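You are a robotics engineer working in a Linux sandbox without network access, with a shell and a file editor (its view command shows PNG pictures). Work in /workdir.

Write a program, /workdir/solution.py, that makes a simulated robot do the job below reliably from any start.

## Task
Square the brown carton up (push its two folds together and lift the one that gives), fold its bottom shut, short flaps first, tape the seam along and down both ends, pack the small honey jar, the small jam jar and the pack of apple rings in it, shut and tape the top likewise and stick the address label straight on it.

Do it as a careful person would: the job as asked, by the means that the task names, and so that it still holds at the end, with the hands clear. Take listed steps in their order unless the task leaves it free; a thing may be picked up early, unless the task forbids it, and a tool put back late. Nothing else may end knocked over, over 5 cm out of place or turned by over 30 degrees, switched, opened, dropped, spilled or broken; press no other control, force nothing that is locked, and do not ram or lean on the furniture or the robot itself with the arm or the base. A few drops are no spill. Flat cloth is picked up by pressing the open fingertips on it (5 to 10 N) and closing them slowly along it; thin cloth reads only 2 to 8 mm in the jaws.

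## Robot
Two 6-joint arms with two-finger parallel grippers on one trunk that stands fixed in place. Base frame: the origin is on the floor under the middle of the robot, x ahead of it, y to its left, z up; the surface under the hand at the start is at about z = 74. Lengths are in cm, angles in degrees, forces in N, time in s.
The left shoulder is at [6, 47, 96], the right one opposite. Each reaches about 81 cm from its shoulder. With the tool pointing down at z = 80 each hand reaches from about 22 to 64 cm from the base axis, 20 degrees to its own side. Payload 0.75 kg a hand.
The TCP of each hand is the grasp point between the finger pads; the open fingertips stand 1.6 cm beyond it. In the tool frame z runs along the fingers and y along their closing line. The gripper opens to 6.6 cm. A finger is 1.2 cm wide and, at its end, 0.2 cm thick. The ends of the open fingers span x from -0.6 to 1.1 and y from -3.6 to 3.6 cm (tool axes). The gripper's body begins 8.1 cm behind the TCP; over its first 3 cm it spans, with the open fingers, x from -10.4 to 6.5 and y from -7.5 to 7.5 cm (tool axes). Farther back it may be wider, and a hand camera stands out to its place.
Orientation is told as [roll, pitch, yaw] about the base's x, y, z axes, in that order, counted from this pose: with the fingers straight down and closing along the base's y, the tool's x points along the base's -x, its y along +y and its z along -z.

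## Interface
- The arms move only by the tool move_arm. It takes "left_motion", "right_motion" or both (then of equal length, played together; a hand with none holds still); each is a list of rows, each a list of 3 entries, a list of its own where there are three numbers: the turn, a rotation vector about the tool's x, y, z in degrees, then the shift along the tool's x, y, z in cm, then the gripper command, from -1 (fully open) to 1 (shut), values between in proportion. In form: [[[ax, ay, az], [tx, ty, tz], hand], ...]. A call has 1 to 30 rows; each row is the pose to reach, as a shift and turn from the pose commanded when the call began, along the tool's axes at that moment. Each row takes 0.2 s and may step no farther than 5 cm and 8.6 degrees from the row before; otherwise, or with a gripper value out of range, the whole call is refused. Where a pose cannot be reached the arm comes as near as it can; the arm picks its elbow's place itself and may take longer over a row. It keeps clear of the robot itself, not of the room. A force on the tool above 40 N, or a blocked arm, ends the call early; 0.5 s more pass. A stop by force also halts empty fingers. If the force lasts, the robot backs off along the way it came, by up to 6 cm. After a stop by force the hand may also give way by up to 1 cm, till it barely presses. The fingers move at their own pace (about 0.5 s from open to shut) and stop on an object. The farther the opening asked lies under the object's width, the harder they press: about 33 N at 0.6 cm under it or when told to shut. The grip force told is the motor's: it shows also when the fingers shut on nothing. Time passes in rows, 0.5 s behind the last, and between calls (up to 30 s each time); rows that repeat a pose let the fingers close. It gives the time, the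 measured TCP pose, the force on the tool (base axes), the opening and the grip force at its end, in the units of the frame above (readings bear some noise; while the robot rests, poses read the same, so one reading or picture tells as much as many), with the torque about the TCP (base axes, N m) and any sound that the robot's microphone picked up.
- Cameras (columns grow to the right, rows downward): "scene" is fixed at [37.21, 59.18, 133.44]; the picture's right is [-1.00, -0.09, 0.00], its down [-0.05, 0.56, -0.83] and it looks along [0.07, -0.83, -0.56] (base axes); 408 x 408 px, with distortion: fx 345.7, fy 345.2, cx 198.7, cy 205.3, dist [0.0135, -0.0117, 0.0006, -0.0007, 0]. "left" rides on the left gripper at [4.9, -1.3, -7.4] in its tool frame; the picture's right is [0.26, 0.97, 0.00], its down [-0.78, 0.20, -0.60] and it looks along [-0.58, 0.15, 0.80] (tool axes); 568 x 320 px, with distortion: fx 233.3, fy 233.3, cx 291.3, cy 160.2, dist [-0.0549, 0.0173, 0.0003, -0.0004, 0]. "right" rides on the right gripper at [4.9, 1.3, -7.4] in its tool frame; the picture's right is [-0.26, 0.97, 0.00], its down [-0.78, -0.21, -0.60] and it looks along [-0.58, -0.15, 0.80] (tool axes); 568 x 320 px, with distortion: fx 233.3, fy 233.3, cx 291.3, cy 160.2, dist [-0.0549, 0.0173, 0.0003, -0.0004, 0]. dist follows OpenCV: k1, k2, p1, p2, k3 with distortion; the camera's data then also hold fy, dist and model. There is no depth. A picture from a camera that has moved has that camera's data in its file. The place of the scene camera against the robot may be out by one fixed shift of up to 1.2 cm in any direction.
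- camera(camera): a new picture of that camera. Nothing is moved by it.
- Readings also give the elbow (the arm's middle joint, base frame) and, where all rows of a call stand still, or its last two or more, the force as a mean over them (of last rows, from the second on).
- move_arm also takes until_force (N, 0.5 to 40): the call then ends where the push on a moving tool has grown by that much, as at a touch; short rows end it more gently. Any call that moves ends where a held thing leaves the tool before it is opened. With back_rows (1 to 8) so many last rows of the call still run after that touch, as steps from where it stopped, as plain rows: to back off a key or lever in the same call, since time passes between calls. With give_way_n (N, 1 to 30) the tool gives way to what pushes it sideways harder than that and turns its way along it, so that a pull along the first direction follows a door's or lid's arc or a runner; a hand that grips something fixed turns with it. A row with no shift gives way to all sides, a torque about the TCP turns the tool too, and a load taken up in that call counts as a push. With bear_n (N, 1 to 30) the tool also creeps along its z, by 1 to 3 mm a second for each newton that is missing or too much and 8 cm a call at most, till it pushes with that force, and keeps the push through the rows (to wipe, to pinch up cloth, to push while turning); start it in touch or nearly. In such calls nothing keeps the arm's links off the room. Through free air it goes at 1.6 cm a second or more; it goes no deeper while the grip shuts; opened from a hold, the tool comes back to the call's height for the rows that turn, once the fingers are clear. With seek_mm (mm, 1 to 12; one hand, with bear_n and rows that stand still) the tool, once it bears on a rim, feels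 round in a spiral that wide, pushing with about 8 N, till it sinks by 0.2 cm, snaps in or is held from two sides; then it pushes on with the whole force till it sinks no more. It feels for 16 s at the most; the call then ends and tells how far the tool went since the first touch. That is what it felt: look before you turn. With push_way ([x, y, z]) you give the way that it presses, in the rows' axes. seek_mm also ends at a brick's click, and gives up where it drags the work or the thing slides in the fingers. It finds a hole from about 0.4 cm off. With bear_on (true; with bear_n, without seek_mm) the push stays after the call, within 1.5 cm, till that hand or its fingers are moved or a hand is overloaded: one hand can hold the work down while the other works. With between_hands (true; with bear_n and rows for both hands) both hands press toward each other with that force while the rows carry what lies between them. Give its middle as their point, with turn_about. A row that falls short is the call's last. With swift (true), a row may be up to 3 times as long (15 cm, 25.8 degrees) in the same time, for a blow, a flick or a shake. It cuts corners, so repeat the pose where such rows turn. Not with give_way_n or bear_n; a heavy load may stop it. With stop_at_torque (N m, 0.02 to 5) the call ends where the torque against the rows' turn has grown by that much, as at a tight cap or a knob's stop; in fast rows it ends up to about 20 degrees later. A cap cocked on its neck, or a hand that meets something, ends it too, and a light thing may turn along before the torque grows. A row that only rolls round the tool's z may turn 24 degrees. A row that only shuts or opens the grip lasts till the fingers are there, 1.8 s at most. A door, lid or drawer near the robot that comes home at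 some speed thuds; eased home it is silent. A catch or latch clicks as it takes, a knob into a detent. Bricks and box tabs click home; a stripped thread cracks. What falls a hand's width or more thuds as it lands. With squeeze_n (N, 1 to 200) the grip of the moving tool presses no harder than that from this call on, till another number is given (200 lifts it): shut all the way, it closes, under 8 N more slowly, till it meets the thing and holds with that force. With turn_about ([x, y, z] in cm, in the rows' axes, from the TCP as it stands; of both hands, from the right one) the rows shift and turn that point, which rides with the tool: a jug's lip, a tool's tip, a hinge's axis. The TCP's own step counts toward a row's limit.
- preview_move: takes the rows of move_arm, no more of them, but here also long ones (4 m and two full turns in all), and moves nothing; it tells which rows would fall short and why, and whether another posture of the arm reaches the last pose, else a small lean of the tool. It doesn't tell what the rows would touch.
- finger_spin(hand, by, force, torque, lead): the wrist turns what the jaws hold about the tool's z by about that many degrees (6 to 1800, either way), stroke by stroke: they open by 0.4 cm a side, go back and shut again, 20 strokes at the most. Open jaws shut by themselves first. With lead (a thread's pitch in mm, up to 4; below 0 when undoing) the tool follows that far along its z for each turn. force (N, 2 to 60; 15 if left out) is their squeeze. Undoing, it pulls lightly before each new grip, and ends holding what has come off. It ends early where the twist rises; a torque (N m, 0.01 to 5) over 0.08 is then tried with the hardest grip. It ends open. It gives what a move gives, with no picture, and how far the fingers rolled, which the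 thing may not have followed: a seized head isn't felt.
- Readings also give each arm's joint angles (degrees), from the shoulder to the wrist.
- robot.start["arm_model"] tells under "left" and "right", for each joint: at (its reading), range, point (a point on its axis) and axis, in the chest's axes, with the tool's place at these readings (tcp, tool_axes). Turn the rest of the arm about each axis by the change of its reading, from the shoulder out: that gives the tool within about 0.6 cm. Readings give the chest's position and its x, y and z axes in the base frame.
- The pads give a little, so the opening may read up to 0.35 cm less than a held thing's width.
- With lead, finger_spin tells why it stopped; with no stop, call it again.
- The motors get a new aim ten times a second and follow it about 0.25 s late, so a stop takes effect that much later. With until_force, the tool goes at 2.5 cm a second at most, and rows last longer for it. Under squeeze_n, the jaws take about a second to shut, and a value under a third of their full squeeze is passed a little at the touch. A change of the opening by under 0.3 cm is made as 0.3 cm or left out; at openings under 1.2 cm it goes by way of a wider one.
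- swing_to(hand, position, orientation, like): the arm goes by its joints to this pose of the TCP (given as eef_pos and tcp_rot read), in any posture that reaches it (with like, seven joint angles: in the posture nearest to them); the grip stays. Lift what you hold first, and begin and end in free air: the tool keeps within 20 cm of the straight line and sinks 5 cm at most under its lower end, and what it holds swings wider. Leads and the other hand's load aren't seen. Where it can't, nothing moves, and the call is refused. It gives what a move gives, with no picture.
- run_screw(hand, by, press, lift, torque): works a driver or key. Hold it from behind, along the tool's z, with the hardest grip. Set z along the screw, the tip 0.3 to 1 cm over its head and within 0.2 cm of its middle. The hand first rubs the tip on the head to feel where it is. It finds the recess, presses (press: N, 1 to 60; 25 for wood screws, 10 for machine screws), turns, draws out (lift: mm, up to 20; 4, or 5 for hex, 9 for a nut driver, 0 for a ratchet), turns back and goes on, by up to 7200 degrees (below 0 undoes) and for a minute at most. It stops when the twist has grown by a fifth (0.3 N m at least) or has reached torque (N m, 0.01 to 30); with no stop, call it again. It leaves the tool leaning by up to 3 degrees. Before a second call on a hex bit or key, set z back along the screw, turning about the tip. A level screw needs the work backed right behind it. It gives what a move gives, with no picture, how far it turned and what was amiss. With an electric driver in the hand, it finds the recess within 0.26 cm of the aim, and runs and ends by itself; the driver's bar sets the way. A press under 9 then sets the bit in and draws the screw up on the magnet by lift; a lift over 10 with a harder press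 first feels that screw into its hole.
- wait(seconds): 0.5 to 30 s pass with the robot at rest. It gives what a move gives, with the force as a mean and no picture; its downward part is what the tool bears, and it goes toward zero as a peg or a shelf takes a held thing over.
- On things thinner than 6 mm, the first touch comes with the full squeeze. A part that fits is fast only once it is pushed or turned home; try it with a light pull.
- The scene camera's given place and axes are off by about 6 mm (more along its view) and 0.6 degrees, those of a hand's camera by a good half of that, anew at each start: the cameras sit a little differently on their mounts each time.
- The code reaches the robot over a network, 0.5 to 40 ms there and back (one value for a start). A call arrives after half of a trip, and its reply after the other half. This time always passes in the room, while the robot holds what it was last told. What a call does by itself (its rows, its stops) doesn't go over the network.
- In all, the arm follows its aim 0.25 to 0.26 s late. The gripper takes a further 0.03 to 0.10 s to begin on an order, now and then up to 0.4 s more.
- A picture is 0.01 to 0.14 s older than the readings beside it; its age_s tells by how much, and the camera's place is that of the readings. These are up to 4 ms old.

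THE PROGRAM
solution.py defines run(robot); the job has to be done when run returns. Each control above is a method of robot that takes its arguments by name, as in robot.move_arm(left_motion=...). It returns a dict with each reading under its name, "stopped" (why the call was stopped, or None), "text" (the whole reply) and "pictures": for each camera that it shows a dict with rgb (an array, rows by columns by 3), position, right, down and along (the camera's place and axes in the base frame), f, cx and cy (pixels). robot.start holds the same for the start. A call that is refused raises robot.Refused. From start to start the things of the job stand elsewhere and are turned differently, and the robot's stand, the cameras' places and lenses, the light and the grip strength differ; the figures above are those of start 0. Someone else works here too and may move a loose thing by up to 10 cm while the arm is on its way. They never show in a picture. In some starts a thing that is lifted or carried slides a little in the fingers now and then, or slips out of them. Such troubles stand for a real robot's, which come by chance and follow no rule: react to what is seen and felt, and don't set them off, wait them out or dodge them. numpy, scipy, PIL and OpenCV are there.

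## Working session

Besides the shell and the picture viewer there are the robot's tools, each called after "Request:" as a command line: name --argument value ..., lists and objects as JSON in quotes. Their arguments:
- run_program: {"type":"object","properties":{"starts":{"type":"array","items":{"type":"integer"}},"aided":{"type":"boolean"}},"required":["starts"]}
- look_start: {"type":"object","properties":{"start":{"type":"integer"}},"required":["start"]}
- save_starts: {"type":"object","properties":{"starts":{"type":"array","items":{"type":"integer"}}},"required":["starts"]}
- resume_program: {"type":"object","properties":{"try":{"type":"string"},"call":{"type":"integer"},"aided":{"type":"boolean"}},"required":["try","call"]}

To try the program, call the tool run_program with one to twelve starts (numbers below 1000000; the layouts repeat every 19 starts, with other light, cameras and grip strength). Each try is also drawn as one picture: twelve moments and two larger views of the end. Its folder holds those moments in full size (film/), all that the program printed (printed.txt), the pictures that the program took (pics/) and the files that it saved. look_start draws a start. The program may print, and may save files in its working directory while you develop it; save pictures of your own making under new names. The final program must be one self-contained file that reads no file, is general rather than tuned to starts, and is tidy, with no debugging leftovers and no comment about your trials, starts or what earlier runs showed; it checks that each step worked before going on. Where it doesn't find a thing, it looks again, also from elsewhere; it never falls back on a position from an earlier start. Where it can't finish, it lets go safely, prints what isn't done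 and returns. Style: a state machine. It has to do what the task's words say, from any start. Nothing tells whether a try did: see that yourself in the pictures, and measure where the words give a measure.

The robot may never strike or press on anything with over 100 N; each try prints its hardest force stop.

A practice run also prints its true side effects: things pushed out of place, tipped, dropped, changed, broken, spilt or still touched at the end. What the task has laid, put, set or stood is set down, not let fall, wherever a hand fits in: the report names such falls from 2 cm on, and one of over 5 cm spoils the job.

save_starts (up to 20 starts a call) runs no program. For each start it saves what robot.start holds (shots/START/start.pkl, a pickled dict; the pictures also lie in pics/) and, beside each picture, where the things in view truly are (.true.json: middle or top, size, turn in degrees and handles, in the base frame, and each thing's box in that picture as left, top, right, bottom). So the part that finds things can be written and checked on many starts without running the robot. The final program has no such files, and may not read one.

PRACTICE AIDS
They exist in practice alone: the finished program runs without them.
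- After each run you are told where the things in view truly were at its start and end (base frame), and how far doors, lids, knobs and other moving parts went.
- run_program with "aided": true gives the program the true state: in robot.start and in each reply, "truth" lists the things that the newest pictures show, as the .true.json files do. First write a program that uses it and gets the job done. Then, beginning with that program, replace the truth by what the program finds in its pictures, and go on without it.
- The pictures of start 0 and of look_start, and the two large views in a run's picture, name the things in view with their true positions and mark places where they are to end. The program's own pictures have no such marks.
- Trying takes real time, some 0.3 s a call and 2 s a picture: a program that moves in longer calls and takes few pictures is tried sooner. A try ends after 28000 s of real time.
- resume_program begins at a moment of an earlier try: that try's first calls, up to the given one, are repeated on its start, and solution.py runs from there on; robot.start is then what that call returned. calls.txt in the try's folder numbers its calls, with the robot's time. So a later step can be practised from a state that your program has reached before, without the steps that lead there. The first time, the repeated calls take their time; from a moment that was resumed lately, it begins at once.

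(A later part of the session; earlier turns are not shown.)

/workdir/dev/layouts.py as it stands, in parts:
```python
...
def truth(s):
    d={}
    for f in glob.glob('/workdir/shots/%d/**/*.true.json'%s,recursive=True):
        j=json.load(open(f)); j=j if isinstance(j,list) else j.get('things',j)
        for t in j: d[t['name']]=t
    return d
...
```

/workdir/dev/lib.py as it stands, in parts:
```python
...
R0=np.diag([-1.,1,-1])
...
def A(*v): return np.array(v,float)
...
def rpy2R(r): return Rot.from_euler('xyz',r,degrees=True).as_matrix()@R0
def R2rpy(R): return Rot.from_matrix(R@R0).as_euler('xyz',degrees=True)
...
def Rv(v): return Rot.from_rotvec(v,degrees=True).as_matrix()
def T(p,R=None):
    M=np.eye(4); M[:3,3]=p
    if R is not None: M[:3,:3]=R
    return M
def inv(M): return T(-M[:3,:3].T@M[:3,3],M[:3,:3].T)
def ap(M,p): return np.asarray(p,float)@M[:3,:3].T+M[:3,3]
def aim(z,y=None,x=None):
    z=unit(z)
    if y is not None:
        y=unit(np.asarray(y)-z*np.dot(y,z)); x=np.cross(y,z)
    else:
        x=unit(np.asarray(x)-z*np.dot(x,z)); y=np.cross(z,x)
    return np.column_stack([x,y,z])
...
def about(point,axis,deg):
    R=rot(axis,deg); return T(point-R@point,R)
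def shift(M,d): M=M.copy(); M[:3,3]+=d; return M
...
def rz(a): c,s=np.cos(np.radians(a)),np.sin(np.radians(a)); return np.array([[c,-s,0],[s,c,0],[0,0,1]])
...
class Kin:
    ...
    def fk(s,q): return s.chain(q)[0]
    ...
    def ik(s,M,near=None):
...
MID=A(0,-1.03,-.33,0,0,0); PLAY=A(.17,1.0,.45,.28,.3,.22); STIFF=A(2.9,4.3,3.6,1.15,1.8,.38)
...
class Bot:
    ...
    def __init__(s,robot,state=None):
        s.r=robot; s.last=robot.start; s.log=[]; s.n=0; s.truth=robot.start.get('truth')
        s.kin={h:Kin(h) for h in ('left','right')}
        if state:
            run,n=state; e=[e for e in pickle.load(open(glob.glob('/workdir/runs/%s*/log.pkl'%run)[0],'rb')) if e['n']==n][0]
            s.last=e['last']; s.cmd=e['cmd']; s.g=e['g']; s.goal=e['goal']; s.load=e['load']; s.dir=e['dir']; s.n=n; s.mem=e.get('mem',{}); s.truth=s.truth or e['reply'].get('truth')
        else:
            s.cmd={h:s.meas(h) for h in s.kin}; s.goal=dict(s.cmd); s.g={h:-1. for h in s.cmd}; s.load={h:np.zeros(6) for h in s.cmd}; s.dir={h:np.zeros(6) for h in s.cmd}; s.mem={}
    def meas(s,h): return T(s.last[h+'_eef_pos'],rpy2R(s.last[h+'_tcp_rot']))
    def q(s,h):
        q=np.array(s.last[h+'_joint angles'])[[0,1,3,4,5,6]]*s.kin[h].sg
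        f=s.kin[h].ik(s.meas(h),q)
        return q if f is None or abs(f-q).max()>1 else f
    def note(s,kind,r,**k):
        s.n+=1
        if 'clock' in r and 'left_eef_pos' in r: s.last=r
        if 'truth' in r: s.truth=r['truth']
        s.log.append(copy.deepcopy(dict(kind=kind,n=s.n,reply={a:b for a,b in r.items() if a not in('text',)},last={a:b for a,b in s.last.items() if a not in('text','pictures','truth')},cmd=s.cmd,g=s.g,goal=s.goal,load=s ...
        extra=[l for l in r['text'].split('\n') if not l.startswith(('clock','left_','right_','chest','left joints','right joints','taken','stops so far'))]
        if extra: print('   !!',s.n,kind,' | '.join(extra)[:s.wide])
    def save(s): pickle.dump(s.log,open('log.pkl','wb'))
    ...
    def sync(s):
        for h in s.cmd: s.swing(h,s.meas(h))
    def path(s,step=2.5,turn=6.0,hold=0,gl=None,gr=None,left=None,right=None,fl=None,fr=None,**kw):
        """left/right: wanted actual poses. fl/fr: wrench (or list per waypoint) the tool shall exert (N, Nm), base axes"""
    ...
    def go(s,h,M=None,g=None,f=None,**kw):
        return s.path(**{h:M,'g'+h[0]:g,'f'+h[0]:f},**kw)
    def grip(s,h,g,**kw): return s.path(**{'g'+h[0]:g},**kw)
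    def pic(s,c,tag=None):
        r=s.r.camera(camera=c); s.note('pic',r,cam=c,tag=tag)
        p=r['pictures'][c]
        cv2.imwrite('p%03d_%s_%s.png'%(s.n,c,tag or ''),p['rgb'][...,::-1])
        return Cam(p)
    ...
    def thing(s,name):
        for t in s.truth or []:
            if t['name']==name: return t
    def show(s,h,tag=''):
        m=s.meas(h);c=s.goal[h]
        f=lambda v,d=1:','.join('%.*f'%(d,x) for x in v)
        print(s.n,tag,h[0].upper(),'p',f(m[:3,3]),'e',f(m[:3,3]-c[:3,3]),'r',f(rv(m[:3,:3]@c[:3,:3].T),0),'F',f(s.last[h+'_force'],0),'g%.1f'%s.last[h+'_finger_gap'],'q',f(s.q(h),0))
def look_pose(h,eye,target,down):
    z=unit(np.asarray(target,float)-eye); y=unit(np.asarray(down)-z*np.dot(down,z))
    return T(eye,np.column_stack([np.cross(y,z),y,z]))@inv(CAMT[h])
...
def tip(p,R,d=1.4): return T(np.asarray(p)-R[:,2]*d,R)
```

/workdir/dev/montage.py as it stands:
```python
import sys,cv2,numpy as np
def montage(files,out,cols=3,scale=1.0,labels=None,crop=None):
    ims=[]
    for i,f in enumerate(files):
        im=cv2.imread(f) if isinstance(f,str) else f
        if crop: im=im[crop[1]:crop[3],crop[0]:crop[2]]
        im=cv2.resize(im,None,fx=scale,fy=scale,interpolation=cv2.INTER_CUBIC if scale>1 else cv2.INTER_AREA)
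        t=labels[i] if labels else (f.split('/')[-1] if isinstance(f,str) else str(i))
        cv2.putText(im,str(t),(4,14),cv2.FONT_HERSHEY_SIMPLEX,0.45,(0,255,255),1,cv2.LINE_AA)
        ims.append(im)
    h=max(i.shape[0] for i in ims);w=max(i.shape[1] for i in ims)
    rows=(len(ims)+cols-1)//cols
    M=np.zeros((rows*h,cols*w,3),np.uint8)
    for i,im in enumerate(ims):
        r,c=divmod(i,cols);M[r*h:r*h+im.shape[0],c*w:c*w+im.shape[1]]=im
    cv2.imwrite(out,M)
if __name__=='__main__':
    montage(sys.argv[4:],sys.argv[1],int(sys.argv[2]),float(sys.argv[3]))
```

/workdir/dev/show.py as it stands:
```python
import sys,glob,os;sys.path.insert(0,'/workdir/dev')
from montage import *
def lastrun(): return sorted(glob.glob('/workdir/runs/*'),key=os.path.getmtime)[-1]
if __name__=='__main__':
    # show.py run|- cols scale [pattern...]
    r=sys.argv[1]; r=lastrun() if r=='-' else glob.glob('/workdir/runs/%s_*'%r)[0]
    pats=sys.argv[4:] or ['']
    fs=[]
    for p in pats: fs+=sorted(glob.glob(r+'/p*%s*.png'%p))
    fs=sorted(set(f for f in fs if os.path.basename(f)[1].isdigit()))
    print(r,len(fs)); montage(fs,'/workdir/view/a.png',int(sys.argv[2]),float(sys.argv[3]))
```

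```bash
cd /workdir && cp solution.py dev/exp_square.py
ls runs/00[3-9]*/p[0-9]* runs/011*/p[0-9]* | tr '\n' ' '; python3 - <<'E'
import sys; sys.path.insert(0,'/workdir/dev')
from layouts import *
for k,v in truth(6).items():
    if 'flap' in k and 'back top' not in k: continue
    print({a:b for a,b in v.items() if a!='box'})
E
```

```text
runs/003_start0/p003_right_plac.png runs/003_start0/p005_right_plac.png runs/003_start0/p007_right_plac.png runs/003_start0/p009_right_plac.png runs/004_start0/p002_right_gun.png runs/004_start0/p004_right_gun.png runs/004_start0/p006_right_gun.png runs/004_start0/p008_right_gun.png runs/004_start0/p012_right_pre.png runs/004_start0/p014_right_at.png runs/004_start0/p016_right_grip.png runs/004_start0/p018_right_up.png runs/004_start0/p020_scene_up.png runs/004_start0/p022_left_up.png runs/004_start0/p024_left_up.png runs/004_start0/p026_left_up.png runs/004_start0/p027_scene_up.png runs/004_start0/p029_left_up.png runs/004_start0/p030_scene_up.png runs/006_start0/p005_right_gun.png runs/006_start0/p009_right_gun.png runs/006_start0/p013_right_gun.png runs/006_start0/p017_right_gun.png runs/006_start0/p021_right_gun.png runs/006_start0/p025_right_gun.png runs/006_start0/p029_right_gun.png runs/007_start0/p003_right_gun.png runs/007_start0/p005_right_gun.png runs/007_start0/p007_right_gun.png runs/007_start0/p009_right_gun.png runs/007_start0/p011_right_gun.png runs/007_start0/p013_right_gun.png runs/007_start0/p015_right_gun.png runs/007_start0/p017_right_gun.png runs/007_start0/p019_right_gun.png runs/008_start18/p003_left_a.png runs/008_start18/p005_left_b.png runs/008_start18/p007_left_c.png runs/008_start18/p009_left_d.png runs/009_start18/p005_left_.png runs/009_start18/p006_right_.png runs/009_start18/p010_scene_.png runs/009_start18/p014_scene_.png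 runs/009_start18/p017_scene_.png runs/009_start18/p020_scene_.png {'name': 'brown carton', 'centre': [45.3, -9.0, 74.2], 'size': [20.0, 9.6, 0.4], 'yaw': -98.0, 'tilt': 0, 'foot_top_z': [74.0, 74.3]}
{'name': 'small honey jar', 'centre': [30.5, 24.0, 78.2], 'size': [5.0, 5.0, 6.8], 'yaw': 7.0, 'tilt': 0, 'foot_top_z': [74.8, 81.6]}
{'name': 'brown carton inside', 'top': [41.1, -8.5, 81.3], 'size': [18.8, 12.8], 'yaw': -98.0}
{'name': 'small jam jar', 'centre': [31.4, 16.7, 78.2], 'size': [5.0, 5.0, 6.8], 'yaw': 7.0, 'tilt': 0, 'foot_top_z': [74.8, 81.6]}
{'name': 'pack of apple rings', 'centre': [32.3, 9.4, 78.3], 'size': [8.0, 4.5, 7.0], 'yaw': 7.0, 'tilt': 0, 'foot_top_z': [74.8, 81.8]}
{'name': 'address label', 'centre': [57.7, 14.6, 81.5], 'size': [6.4, 9.6, 0.0], 'yaw': -74.0, 'tilt': 0, 'foot_top_z': [81.4, 81.6]}
{'name': 'brown carton back wall', 'centre': [43.4, -22.9, 75.1], 'moves': 'turns', 'axis': [-0.99, 0.13, 0.0], 'pivot': [42.1, -32.8, 74.9], 'now': 178.0, 'shut_open': [90.0, 0.0]}
{'name': 'brown carton left wall', 'centre': [45.7, -6.0, 74.8], 'moves': 'turns', 'axis': [-0.99, 0.13, 0.0], 'pivot': [44.8, -13.0, 74.9], 'now': 2.0, 'shut_open': [90.0, 0.0]}
{'name': 'brown carton back top flap', 'centre': [51.7, -24.0, 75.1], 'handles': [[54.4, -24.4, 75.1]], 'moves': 'turns', 'axis': [0.13, 0.99, 0.0], 'pivot': [48.2, -23.5, 75.1], 'now': 0.0, 'shut_open': [90.0, 0.0]}
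{'name': 'farm goods board', 'centre': [31.4, 16.7, 74.4], 'size': [10.0, 20.0, 0.8], 'yaw': 7.0, 'tilt': 0, 'foot_top_z': [74.0, 74.8]}
{'name': 'red tape gun', 'centre': [43.6, -43.8, 76.9], 'size': [30.7, 12.5, 5.8], 'yaw': 6.0, 'tilt': 0, 'foot_top_z': [74.0, 79.8], 'handles': [[34.5, -46.5, 76.9]]}ls: cannot access 'runs/011*/p[0-9]*': No such file or directory
```

```bash
cd /workdir && python3 - <<'E'
import sys; sys.path.insert(0,'/workdir/dev')
from montage import *
import glob
fs=['runs/004_start0/p%03d_right_gun.png'%i for i in(2,4,6,8)]+['runs/007_start0/p%03d_right_gun.png'%i for i in(3,5,7,9,11,13,15,17)]
montage(fs,'view/a.png',3,1.0)
E
```

```text
(no output)
```

View /workdir/view/a.png

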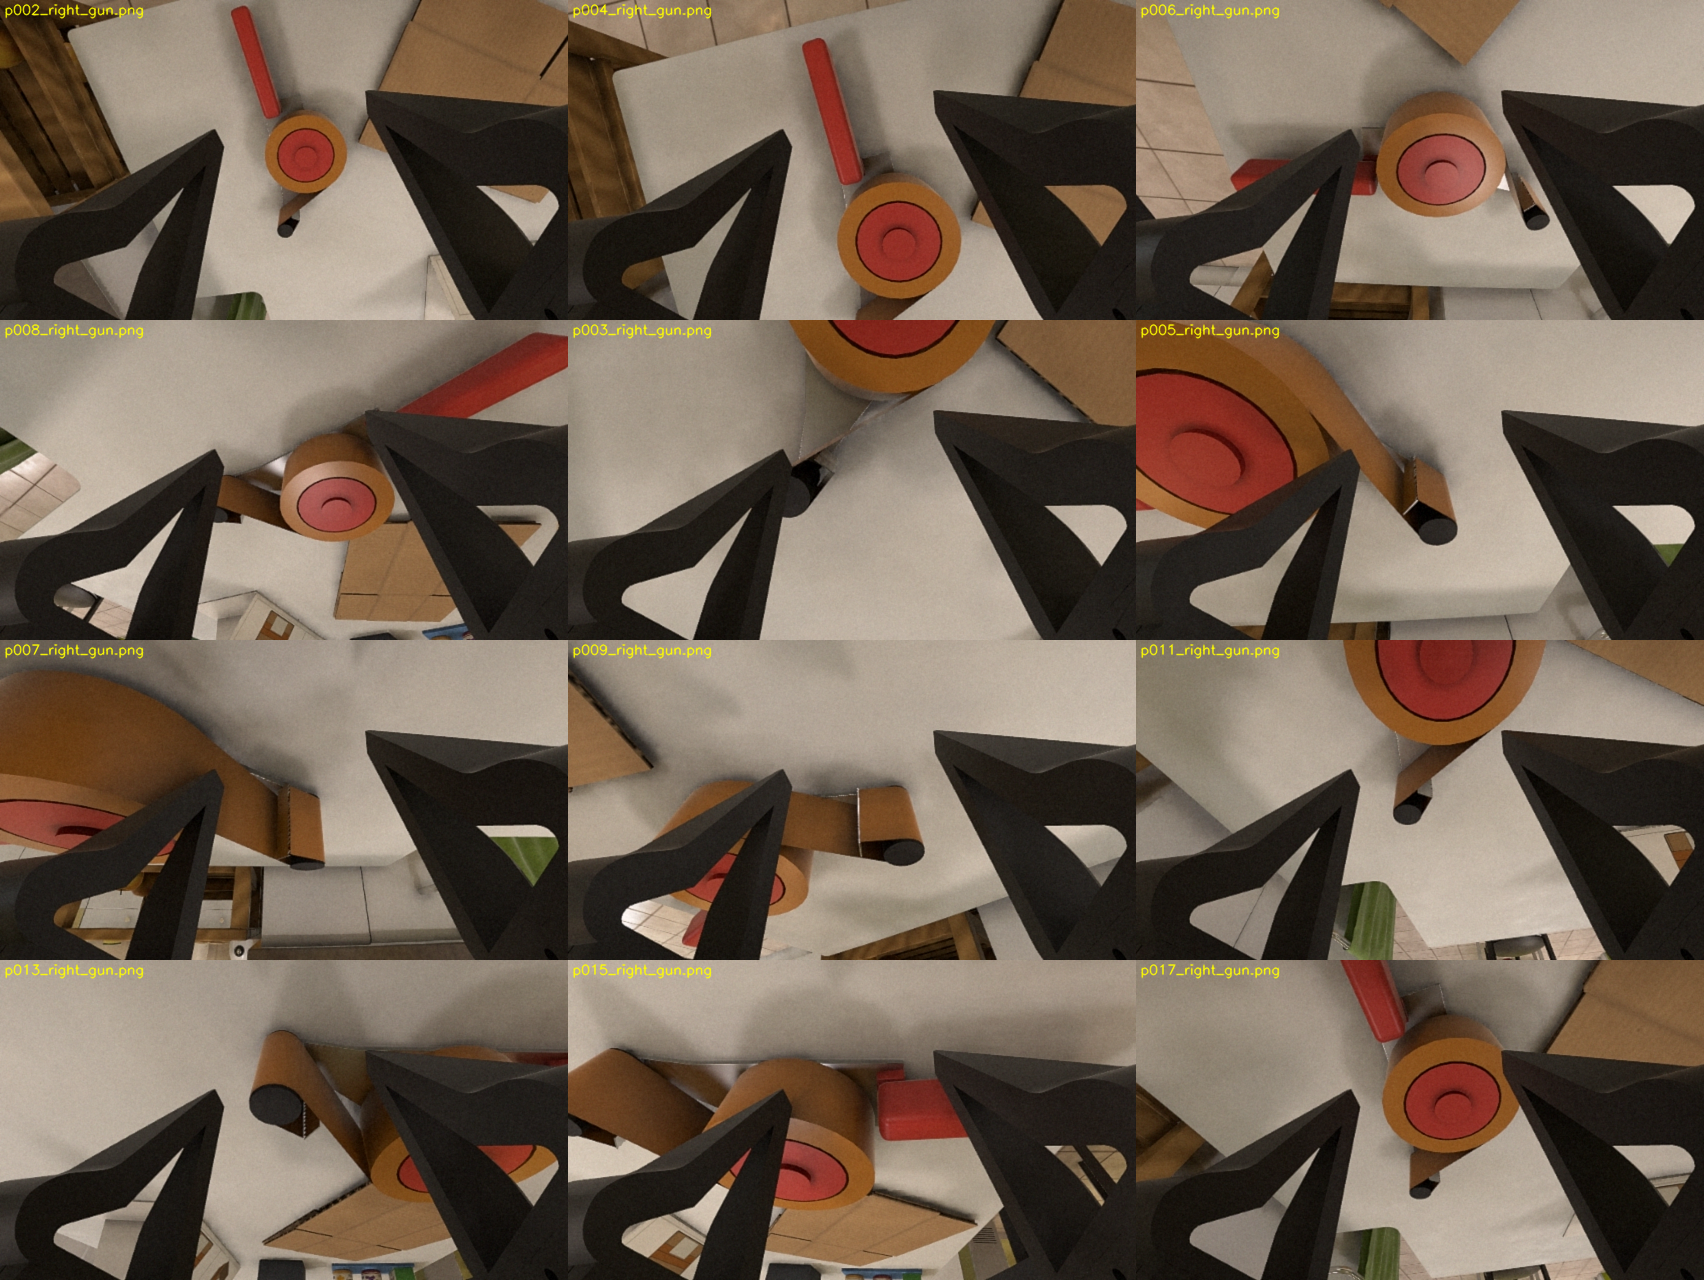

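```bash
cd /workdir && cat >> dev/lib.py <<'E'
def frame_of(t,key='centre'): return T(t[key],rz(t['yaw']))
E
cat > solution.py <<'E'
import sys; sys.path.insert(0,'/workdir/dev')
from lib import *
def run(robot):
    b=Bot(robot)
    try: main(b)
    finally: b.save()
def gun(b,tag=''):
    t=b.thing('red tape gun'); print(b.n,tag,t and (t['centre'],t['yaw'],t['tilt'],t['handles'],t['foot_top_z']),b.meas('right')[:3,3],b.last['right_finger_gap'],b.last['right_finger_force'],b.last['right_force'],b.last['right_wrist_torque'])
def main(b):
    b.sync()
    b.go('right',T([38,-44,100],R0)); b.pic('right','find'); gun(b)
    G=frame_of(b.thing('red tape gun')); b.mem['G0']=G
    n,v=G[:3,0],G[:3,1]
    R=aim(-Z+n*np.tan(np.radians(10)),x=-n)
    P=ap(G,[-4.6,-1.72,0]); P[2]=74.35
    M=tip(P,R,1.6)
    b.go('right',[M@T([0,0,-8]),M@T([0,0,-2]),M],g=-.3,step=1.5); b.pic('right','at')
    b.grip('right',1,hold=4); b.pic('right','grip'); gun(b,'grip')
    H=inv(b.meas('right'))@frame_of(b.thing('red tape gun')); b.mem['H']=H; print(H)
    b.go('right',shift(M,Z*8),step=1,f=Z*3); b.pic('right','up'); gun(b,'up')
    b.go('right',shift(M,Z*28),step=1.5); gun(b,'up')
    for yaw in (60,):
        z=rz(yaw)@X
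        Gw=T([45,-30,78+15.35+3],np.column_stack([-Z,np.cross(-z,-Z),-z]))
        b.go('right',Gw@inv(H),step=2,turn=4); b.show('right')
    b.go('left',look_pose('left',A(45,-3,92),A(45,-30,88),-Z)); b.pic('left','a'); b.pic('right','a'); b.pic('scene','a'); gun(b,'hang'); print(Gw[:3,3],ap(Gw,[-9.38,-1.72,0]))
E
```

```text
(no output)
```

Request:
run_program --starts '[18]' --aided true

```text
start 18: the program crashed; ended at 24 s after 13 calls; force stops 0; side effects: parcel gun is still touched; picture: runs/020_start18/film.png
truly, at the start (base frame, cm): brown carton middle [45.4, -8.2, 74.2], turned -89.0 degrees; small honey jar middle [47.6, 20.8, 78.2], turned -74.0 degrees; brown carton inside top [41.2, -8.2, 81.3], turned -89.0 degrees; small jam jar middle [40.6, 18.8, 78.2], turned -74.0 degrees; pack of apple rings middle [33.5, 16.8, 78.3], turned -74.0 degrees; address label middle [57.8, 16.5, 81.5], turned -90.0 degrees; brown carton left bottom flap middle [37.3, -5.2, 74.8], turned to 0.0 degrees (shut 90.0, open 0.0); brown carton front bottom flap middle [37.0, -8.3, 74.2], turned to 0.0 degrees (shut 90.0, open 0.0); brown carton back bottom flap middle [37.1, -22.2, 75.1], turned to 0.0 degrees (shut 90.0, open 0.0); brown carton left wall middle [45.3, -5.2, 74.8], turned to 2.0 degrees (shut 90.0, open 0.0); brown carton right bottom flap middle [37.5, -25.3, 74.4], turned to -0.0 degrees (shut 90.0, open 0.0); brown carton back wall middle [45.5, -22.2, 75.1], turned to 178.0 degrees (shut 90.0, open 0.0); farm goods board middle [40.6, 18.8, 74.4], turned -74.0 degrees; brown carton right wall middle [45.5, -25.2, 74.4], turned to 2.0 degrees (shut 90.0, open 0.0); brown carton left top flap middle [53.3, -5.1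, 74.8], turned to 0.0 degrees (shut 90.0, open 0.0); brown carton front top flap middle [53.8, -8.1, 74.2], turned to 0.0 degrees (shut 90.0, open 0.0)
truly, at the end (base frame, cm): brown carton middle [45.4, -8.2, 74.2], turned -89.0 degrees; small honey jar middle [47.6, 20.8, 78.2], turned -74.0 degrees; small jam jar middle [40.6, 18.8, 78.2], turned -74.0 degrees; pack of apple rings middle [33.5, 16.8, 78.3], turned -74.0 degrees; address label middle [57.8, 16.5, 81.5], turned -90.0 degrees; red tape gun middle [45.6, -27.6, 95.9], turned 62.0 degrees; brown carton back wall middle [45.5, -22.2, 75.1], turned to 178.0 degrees (shut 90.0, open 0.0); brown carton right wall middle [45.5, -25.2, 74.4], turned to 2.0 degrees (shut 90.0, open 0.0); brown carton back bottom flap middle [37.1, -22.2, 75.1], turned to 0.0 degrees (shut 90.0, open 0.0); brown carton back top flap middle [53.9, -22.1, 75.1], turned to 0.0 degrees (shut 90.0, open 0.0); brown carton right top flap middle [53.5, -25.1, 74.4], turned to -0.0 degrees (shut 90.0, open 0.0); farm goods board middle [40.6, 18.8, 74.4], turned -74.0 degrees; brown carton front bottom flap middle [37.0, -8.3, 74.2], turned to 0.0 degrees (shut 90.0, open 0.0); brown carton left wall middle [45.3, -5.2, 74.8], turned to 2.0 degrees (shut 90.0, open 0.0); brown carton front top flap middle [53.8, -8.1, 74.2], turned to 0.0 degrees (shut 90.0, open 0.0); brown carton left bottom flap middle [37.3, -5.2, 74.8], turned to 0.0 degrees (shut 90.0, open 0.0)
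truly, parts that move: brown carton left bottom flap turns from 90 (shut) to 0 (open) degrees: 0 at the start, 0 to 0 on the way, 0 at the end; brown carton front bottom flap turns from 90 (shut) to 0 (open) degrees: 0 at the start, 0 to 0 on the way, 0 at the end; brown carton back bottom flap turns from 90 (shut) to 0 (open) degrees: 0 at the start, 0 to 0 on the way, 0 at the end; brown carton left wall turns from 90 (shut) to 0 (open) degrees: 2 at the start, 2 to 2 on the way, 2 at the end; brown carton right bottom flap turns from 90 (shut) to 0 (open) degrees: -0 at the start, -0 to -0 on the way, -0 at the end; brown carton back wall turns from 90 (shut) to 0 (open) degrees: 178 at the start, 178 to 178 on the way, 178 at the end; brown carton right wall turns from 90 (shut) to 0 (open) degrees: 2 at the start, 2 to 2 on the way, 2 at the end; brown carton left top flap turns from 90 (shut) to 0 (open) degrees: 0 at the start, 0 to 0 on the way, 0 at the end
4  ([46.2, -42.2, 76.9], -10.0, 0, [[36.7, -42.3, 76.9]], [74.0, 79.8]) [ 37.82 -43.99  99.88] 6.6 0.0 [0.6, 0.0, 2.5] [-0.05, 0.07, 0.02]
8 grip ([46.3, -42.1, 76.9], -10.0, 0, [[36.7, -42.2, 76.9]], [74.0, 79.8]) [ 41.35 -43.13  75.99] 2.18 23.0 [2.0, 1.5, 8.1] [0.14, 0.24, -0.08]
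[[-0.98  0.01 -0.18 -4.77]
 [ 0.01  1.    0.    1.91]
 [ 0.18  0.   -0.98 -0.05]
 [ 0.    0.    0.    1.  ]]
10 up ([46.2, -41.7, 82.4], -8.0, 25, [[37.7, -42.3, 86.5]], [72.8, 92.0]) [ 41.12 -42.96  83.74] 2.18 23.1 [1.0, -0.5, -8.9] [-0.07, 0.01, -0.01]
11 up ([46.1, -41.9, 102.4], -9.0, 26, [[37.6, -42.4, 106.6]], [92.6, 112.2]) [ 40.96 -42.9  103.78] 2.18 23.1 [1.7, 0.6, -9.2] [-0.06, 0.13, 0.0]
13  R p 43.8,-28.3,101.0 e -0.0,-0.0,-0.1 r -0,-0,0 F 1,-0,-0 g2.2 q 3,2,133,107,59,44
Traceback (most recent call last):
  File "solution.py", line 5, in run
    try: main(b)
         ~~~~^^^
  File "solution.py", line 26, in main
    b.go('left',look_pose('left',A(45,-3,92),A(45,-30,88),-Z)); b.pic('left','a'); b.pic('right','a'); b.pic('scene','a'); gun(b,'hang'); print(Gw[:3,3],ap(Gw,[-9.38,-1.72,0]))
    ~~~~^^^^^^^^^^^^^^^^^^^^^^^^^^^^^^^^^^^^^^^^^^^^^^^^^^^^^^
  File "/workdir/dev/lib.py", line 175, in go
    return s.path(**{h:M,'g'+h[0]:g,'f'+h[0]:f},**kw)
           ~~~~~~^^^^^^^^^^^^^^^^^^^^^^^^^^^^^^^^^^^^
  File "/workdir/dev/lib.py", line 148, in path
    if qn is None or k.margin(qn)<-15 or (qn<k.rng[:,0]).any() or (qn>k.rng[:,1]).any(): raise RuntimeError('unreachable %s %s %s'%(h,M[:3,3],qn))
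                                                                                         ^^^^^^^^^^^^^^^^^^^^^^^^^^^^^^^^^^^^^^^^^^^^^^^^^^^^^^^^^
RuntimeError: unreachable left [ 44.55 -10.4   91.72] [ -44.62   72.04   50.11 -133.86   73.01  -23.56]
```

```bash
cd /workdir
cat > solution.py <<'E'
import sys; sys.path.insert(0,'/workdir/dev')
from lib import *
def run(robot):
    b=Bot(robot,('020',13))
    try: main(b)
    finally: b.save()
def gun(b,tag=''):
    t=b.thing('red tape gun')
    G=b.meas('right')@b.mem['H']
    print(b.n,tag,t and (np.array(t['centre'])-G[:3,3],np.array(t['handles'][0])-ap(G,[-9.38,-1.72,0]),t['foot_top_z'][0]),'e',b.meas('right')[:3,3]-b.goal['right'][:3,3],b.last['right_finger_gap'],b.last['right_force'],b.last['right_wrist_torque'])
    new=[x for x in b.truth if not any(k in x['name'] for k in('carton','jar','apple','label','board','gun'))]
    if new: print(new)
NOSE=A(14.25,0,0)
def GP(p,tilt=0,yaw=0):
    z=rz(yaw)@X; R=np.column_stack([-Z,np.cross(-z,-Z),-z])@rz(tilt)
    return T(np.asarray(p)-R@NOSE,R)
def main(b):
    b.mem['H']=H=about(A(0,0,.9),Y,26)@b.mem['H']; gun(b)
    Hi=inv(H)
    RL=aim(-Z*np.cos(.5)-Y*np.sin(.5),x=Y)
    b.path(left=[tip(A(42,-1,84),RL,1.6),tip(A(42,-1,74.9),RL,1.6)],right=GP([44,-28,82])@Hi,fr=Z*3,turn=4); b.path(fl=-Z*8)
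    b.show('right'); gun(b); b.pic('left','0'); b.pic('right','0'); b.pic('scene','0')
    b.go('right',GP([44,-28,76.3])@Hi,step=.7); gun(b,'down'); b.go('right',f=-Z*4); gun(b,'press'); b.pic('left','1')
    for y in(-25,-21,-17):
        b.go('right',GP([44,y,76.3])@Hi,step=.7); gun(b,y)
    b.pic('left','2'); b.pic('right','2'); b.pic('scene','2')
    b.go('right',GP([44,-15,80])@Hi,step=.7,f=Z*3); gun(b,'lift'); b.pic('left','3'); b.pic('right','3'); b.pic('scene','3')
E
```

```text
(no output)
```

Request:
resume_program --try "020_start18" --call 13 --aided true

```text
start 18: the program crashed; ended at 24 s after 0 calls; force stops 0; side effects: parcel gun is still touched; picture: runs/021_start18/film.png
truly, at the start (base frame, cm): brown carton middle [45.4, -8.2, 74.2], turned -89.0 degrees; small honey jar middle [47.6, 20.8, 78.2], turned -74.0 degrees; brown carton inside top [41.2, -8.2, 81.3], turned -89.0 degrees; small jam jar middle [40.6, 18.8, 78.2], turned -74.0 degrees; pack of apple rings middle [33.5, 16.8, 78.3], turned -74.0 degrees; address label middle [57.8, 16.5, 81.5], turned -90.0 degrees; brown carton left bottom flap middle [37.3, -5.2, 74.8], turned to 0.0 degrees (shut 90.0, open 0.0); brown carton front bottom flap middle [37.0, -8.3, 74.2], turned to 0.0 degrees (shut 90.0, open 0.0); brown carton back bottom flap middle [37.1, -22.2, 75.1], turned to 0.0 degrees (shut 90.0, open 0.0); brown carton left wall middle [45.3, -5.2, 74.8], turned to 2.0 degrees (shut 90.0, open 0.0); brown carton right bottom flap middle [37.5, -25.3, 74.4], turned to -0.0 degrees (shut 90.0, open 0.0); brown carton back wall middle [45.5, -22.2, 75.1], turned to 178.0 degrees (shut 90.0, open 0.0); farm goods board middle [40.6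, 18.8, 74.4], turned -74.0 degrees; brown carton right wall middle [45.5, -25.2, 74.4], turned to 2.0 degrees (shut 90.0, open 0.0); brown carton left top flap middle [53.3, -5.1, 74.8], turned to 0.0 degrees (shut 90.0, open 0.0); brown carton front top flap middle [53.8, -8.1, 74.2], turned to 0.0 degrees (shut 90.0, open 0.0)
truly, at the end (base frame, cm): brown carton middle [45.4, -8.2, 74.2], turned -89.0 degrees; small honey jar middle [47.6, 20.8, 78.2], turned -74.0 degrees; small jam jar middle [40.6, 18.8, 78.2], turned -74.0 degrees; pack of apple rings middle [33.5, 16.8, 78.3], turned -74.0 degrees; address label middle [57.8, 16.5, 81.5], turned -90.0 degrees; red tape gun middle [45.6, -27.6, 95.9], turned 62.0 degrees; brown carton back wall middle [45.5, -22.2, 75.1], turned to 178.0 degrees (shut 90.0, open 0.0); brown carton right wall middle [45.5, -25.2, 74.4], turned to 2.0 degrees (shut 90.0, open 0.0); brown carton back bottom flap middle [37.1, -22.2, 75.1], turned to 0.0 degrees (shut 90.0, open 0.0); brown carton back top flap middle [53.9, -22.1, 75.1], turned to 0.0 degrees (shut 90.0, open 0.0); brown carton right top flap middle [53.5, -25.1, 74.4], turned to -0.0 degrees (shut 90.0, open 0.0); farm goods board middle [40.6, 18.8, 74.4], turned -74.0 degrees; brown carton front bottom flap middle [37.0, -8.3, 74.2], turned to 0.0 degrees (shut 90.0, open 0.0); brown carton left wall middle [45.3, -5.2, 74.8], turned to 2.0 degrees (shut 90.0, open 0.0); brown carton front top flap middle [53.8, -8.1, 74.2], turned to 0.0 degrees (shut 90.0, open 0.0); brown carton left bottom flap middle [37.3, -5.2, 74.8], turned to 0.0 degrees (shut 90.0, open 0.0)
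truly, parts that move: brown carton left bottom flap turns from 90 (shut) to 0 (open) degrees: 0 at the start, 0 to 0 on the way, 0 at the end; brown carton front bottom flap turns from 90 (shut) to 0 (open) degrees: 0 at the start, 0 to 0 on the way, 0 at the end; brown carton back bottom flap turns from 90 (shut) to 0 (open) degrees: 0 at the start, 0 to 0 on the way, 0 at the end; brown carton left wall turns from 90 (shut) to 0 (open) degrees: 2 at the start, 2 to 2 on the way, 2 at the end; brown carton right bottom flap turns from 90 (shut) to 0 (open) degrees: -0 at the start, -0 to -0 on the way, -0 at the end; brown carton back wall turns from 90 (shut) to 0 (open) degrees: 178 at the start, 178 to 178 on the way, 178 at the end; brown carton right wall turns from 90 (shut) to 0 (open) degrees: 2 at the start, 2 to 2 on the way, 2 at the end; brown carton left top flap turns from 90 (shut) to 0 (open) degrees: 0 at the start, 0 to 0 on the way, 0 at the end
13  (array([-0.44,  0.59, -0.05]), array([-0.19,  0.83,  0.11]), 80.5) e [-0.04 -0.04 -0.08] 2.18 [0.8, -0.5, -0.2] [0.04, 0.07, 0.19]
Traceback (most recent call last):
  File "solution.py", line 5, in run
    try: main(b)
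         ~~~~^^^
  File "solution.py", line 21, in main
    b.path(left=[tip(A(42,-1,84),RL,1.6),tip(A(42,-1,74.9),RL,1.6)],right=GP([44,-28,82])@Hi,fr=Z*3,turn=4); b.path(fl=-Z*8)
    ~~~~~~^^^^^^^^^^^^^^^^^^^^^^^^^^^^^^^^^^^^^^^^^^^^^^^^^^^^^^^^^^^^^^^^^^^^^^^^^^^^^^^^^^^^^^^^^^^^^^^^^
  File "/workdir/dev/lib.py", line 148, in path
    if qn is None or k.margin(qn)<-15 or (qn<k.rng[:,0]).any() or (qn>k.rng[:,1]).any(): raise RuntimeError('unreachable %s %s %s'%(h,M[:3,3],qn))
                                                                                         ^^^^^^^^^^^^^^^^^^^^^^^^^^^^^^^^^^^^^^^^^^^^^^^^^^^^^^^^^
RuntimeError: unreachable right [ 44.55 -27.02 101.2 ] [ 27.91 -10.24 134.23 187.61   8.56  -2.8 ]
```

```bash
cd /workdir && cat > dev/dry.py <<'E'
"""dry.py RUN [CALL]: runs solution.py on a kinematic fake robot, with the truth of that run"""
import sys,os,runpy; sys.path.insert(0,'/workdir/dev')
from lib import *
class Fake:
    class Refused(Exception): pass
    def __init__(s,run,n):
        log=pickle.load(open(glob.glob('/workdir/runs/%s*/log.pkl'%run)[0],'rb')); s.tr={}
        e=[x for x in log if x['n']==n][0] if n else log[0]
        for x in (log[::-1] if not n else [x for x in log if x['n']<=n]):
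            for t in x['reply'].get('truth',[]): s.tr[t['name']]=t
        s.pics={x['cam']:x['reply']['pictures'][x['cam']] for x in log if x['kind']=='pic'}
        s.st=dict(e['last']); s.cmd=dict(e['cmd']); s.k={h:Kin(h) for h in s.cmd}
        s.q={h:np.array(s.st[h+'_joint angles'])[[0,1,3,4,5,6]]*s.k[h].sg for h in s.cmd}; s.start=s.rep(); s.worst={}
    def rep(s): return dict(s.st,truth=list(s.tr.values()),text='',stopped=None,pictures={})
    def put(s,h,M,off=MID,like=None):
        q=s.k[h].ik(M,s.q[h] if like is None else like); s.cmd[h]=M
        if q is None: print('DRY out of reach',h,M[:3,3]); return
        if like is None and abs(q-s.q[h]).max()>25: print('DRY joint jump',h,s.q[h],q)
        s.q[h]=q; m=s.k[h].fk(q-off)
        s.st[h+'_eef_pos']=m[:3,3].tolist(); s.st[h+'_tcp_rot']=R2rpy(m[:3,:3]).tolist(); s.st[h+'_joint angles']=np.insert((q-off)*s.k[h].sg,2,0).tolist()
    def move_arm(s,left_motion=None,right_motion=None,**k):
        for h,m in(('left',left_motion),('right',right_motion)):
            if m:
                C=s.cmd[h]
                for r in m: s.put(h,C@T(r[1],Rv(r[0])))
                n=len(m)
        s.st['clock']+=.2*n+.5
        return s.rep()
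    def swing_to(s,hand,position,orientation,like=None):
        s.put(hand,T(position,rpy2R(orientation)),0*MID,s.q[hand] if like is None else np.array(like)[[0,1,3,4,5,6]]*s.k[hand].sg); return s.rep()
    def camera(s,camera): return dict(s.rep(),pictures={camera:s.pics.get(camera) or dict(rgb=np.zeros((9,9,3),'uint8'),position=[0,0,0],right=X,down=Y,along=Z,f=1,cx=0,cy=0)})
    def wait(s,seconds): return s.rep()
os.makedirs('/tmp/dry',exist_ok=True); os.chdir('/tmp/dry')
import io,contextlib
buf=io.StringIO()
try:
    with contextlib.redirect_stdout(buf): f=Fake(sys.argv[1],int(sys.argv[2]) if len(sys.argv)>2 else 0); runpy.run_path('/workdir/solution.py')['run'](f)
    print('dry ok, t=%.0f'%f.st['clock'])
except Exception as e:
    import traceback; print('DRY FAIL',[x.lineno for x in traceback.extract_tb(e.__traceback__) if 'lib.py' not in x.filename][2:],repr(e))
L=buf.getvalue().split('\n'); print('\n'.join(L if os.environ.get('V') else [l for l in L if 'DRY' in l][:5]))
E
sed -i 's/def GP(p,tilt=0,yaw=0)/def GP(p,tilt=0,yaw=85)/; s/GP(\[44,-28,82\])/GP([54,-22,82])/; s/GP(\[44,-28,76.3\])/GP([54,-22,76.3])/; s/for y in(-25,-21,-17)/for y in(51,47,43)/; s/GP(\[44,y,76.3\])/GP([y,-21.5,76.3])/; s/GP(\[44,-15,80\])/GP([41,-21.2,80])/' solution.py; python3 dev/dry.py 020 13
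```

```text
dry ok, t=42
```

Request:
resume_program --try "020_start18" --call 13 --aided true

```text
start 18: the program ran to its end; ended at 42 s after 18 calls; force stops 0; side effects: parcel left bottom is still touched; parcel gun is still touched; picture: runs/022_start18/film.png
truly, at the start (base frame, cm): brown carton middle [45.4, -8.2, 74.2], turned -89.0 degrees; small honey jar middle [47.6, 20.8, 78.2], turned -74.0 degrees; brown carton inside top [41.2, -8.2, 81.3], turned -89.0 degrees; small jam jar middle [40.6, 18.8, 78.2], turned -74.0 degrees; pack of apple rings middle [33.5, 16.8, 78.3], turned -74.0 degrees; address label middle [57.8, 16.5, 81.5], turned -90.0 degrees; brown carton left bottom flap middle [37.3, -5.2, 74.8], turned to 0.0 degrees (shut 90.0, open 0.0); brown carton front bottom flap middle [37.0, -8.3, 74.2], turned to 0.0 degrees (shut 90.0, open 0.0); brown carton back bottom flap middle [37.1, -22.2, 75.1], turned to 0.0 degrees (shut 90.0, open 0.0); brown carton left wall middle [45.3, -5.2, 74.8], turned to 2.0 degrees (shut 90.0, open 0.0); brown carton right bottom flap middle [37.5, -25.3, 74.4], turned to -0.0 degrees (shut 90.0, open 0.0); brown carton back wall middle [45.5, -22.2, 75.1], turned to 178.0 degrees (shut 90.0, open 0.0); farm goods board middle [40.6, 18.8, 74.4], turned -74.0 degrees; brown carton right wall middle [45.5, -25.2, 74.4], turned to 2.0 degrees (shut 90.0, open 0.0); brown carton left top flap middle [53.3, -5.1, 74.8], turned to 0.0 degrees (shut 90.0, open 0.0); brown carton front top flap middle [53.8, -8.1, 74.2], turned to 0.0 degrees (shut 90.0, open 0.0)
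truly, at the end (base frame, cm): brown carton middle [45.6, -8.4, 74.2], turned -89.0 degrees; small honey jar middle [47.6, 20.8, 78.2], turned -74.0 degrees; brown carton inside top [41.4, -8.5, 81.3], turned -89.0 degrees; small jam jar middle [40.6, 18.8, 78.2], turned -74.0 degrees; pack of apple rings middle [33.5, 16.8, 78.3], turned -74.0 degrees; address label middle [57.8, 16.5, 81.5], turned -90.0 degrees; brown carton left wall middle [45.6, -5.4, 74.8], turned to 2.0 degrees (shut 90.0, open 0.0); brown carton left bottom flap middle [37.6, -5.6, 74.8], turned to 0.3 degrees (shut 90.0, open 0.0); red tape gun middle [40.4, -21.3, 93.7], turned -115.0 degrees; brown carton front bottom flap middle [37.2, -8.6, 74.2], turned to 0.0 degrees (shut 90.0, open 0.0); brown carton left top flap middle [53.5, -5.2, 74.8], turned to 0.0 degrees (shut 90.0, open 0.0); brown carton front top flap middle [54.0, -8.2, 74.2], turned to 0.0 degrees (shut 90.0, open 0.0); farm goods board middle [40.6, 18.8, 74.4], turned -74.0 degrees; brown carton back wall middle [45.9, -22.4, 75.1], turned to 178.0 degrees (shut 90.0, open 0.0); brown carton back bottom flap middle [37.5, -22.6, 75.0], turned to 0.5 degrees (shut 90.0, open 0.0); brown carton back top flap middle [54.3, -22.2, 75.1], turned to 0.0 degrees (shut 90.0, open 0.0)
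truly, parts that move: brown carton left bottom flap turns from 90 (shut) to 0 (open) degrees: 0 at the start, 0 to 0.4 on the way, 0.3 at the end; brown carton front bottom flap turns from 90 (shut) to 0 (open) degrees: 0 at the start, 0 to 0 on the way, 0 at the end; brown carton back bottom flap turns from 90 (shut) to 0 (open) degrees: 0 at the start, 0 to 0.5 on the way, 0.5 at the end; brown carton left wall turns from 90 (shut) to 0 (open) degrees: 2 at the start, 2 to 2 on the way, 2 at the end; brown carton right bottom flap turns from 90 (shut) to 0 (open) degrees: -0 at the start, -0.1 to -0 on the way, -0.1 at the end; brown carton back wall turns from 90 (shut) to 0 (open) degrees: 178 at the start, 178 to 178 on the way, 178 at the end; brown carton right wall turns from 90 (shut) to 0 (open) degrees: 2 at the start, 2 to 2 on the way, 2 at the end; brown carton left top flap turns from 90 (shut) to 0 (open) degrees: 0 at the start, 0 to 0 on the way, 0 at the end
13  (array([-0.44,  0.59, -0.05]), array([-0.19,  0.83,  0.11]), 80.5) e [-0.04 -0.04 -0.08] 2.18 [0.8, -0.5, -0.2] [0.04, 0.07, 0.19]
15  R p 52.2,-20.9,101.0 e -0.0,-0.1,-0.3 r -0,1,-0 F -7,-2,-5 g2.2 q 13,23,83,56,67,88
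15  (array([-0.34,  0.04, -0.2 ]), array([-0.22,  0.62, -0.3 ]), 80.0) e [-0.01 -0.1  -0.34] 2.18 [-7.0, -2.3, -4.9] [0.09, 0.01, -0.17]
19 down (array([-0.48,  0.16, -0.2 ]), array([-0.22,  0.59, -0.19]), 74.8) e [0.11 0.05 0.16] 2.18 [1.0, -0.3, 2.0] [-0.06, 0.32, 0.18]
20 press (array([-0.57,  0.01, -0.16]), array([-0.09,  0.86, -0.16]), 74.4) e [-0.14  0.   -0.07] 2.18 [9.1, 2.0, 3.3] [0.14, 0.44, 0.07]
22 51 (array([-0.79, -0.71,  0.25]), array([-0.07,  1.72, -0.04]), 73.9) e [-0.06 -0.13 -0.9 ] 2.18 [11.4, 1.7, 0.4] [-0.02, 0.13, 0.17]
23 47 (array([-0.72, -0.83,  0.34]), array([-0.11,  1.74, -0.05]), 74.1) e [-0.13 -0.18 -1.  ] 2.18 [9.9, 1.8, -2.5] [-0.02, 0.04, 0.22]
24 43 (array([-0.63, -0.88,  0.38]), array([-0.18,  1.65, -0.03]), 74.0) e [-0.19 -0.21 -1.03] 2.18 [9.1, 2.3, -4.7] [0.1, 0.1, 0.18]
28 lift (array([-0.5 , -0.06, -0.14]), array([-0.17,  0.65, -0.14]), 77.8) e [-0.06 -0.02 -0.4 ] 2.18 [8.4, 3.4, -5.9] [0.09, -0.02, -0.13]
```

```bash
cd /workdir && python3 dev/show.py - 3 1.0
```

```text
/workdir/runs/022_start18 10
```

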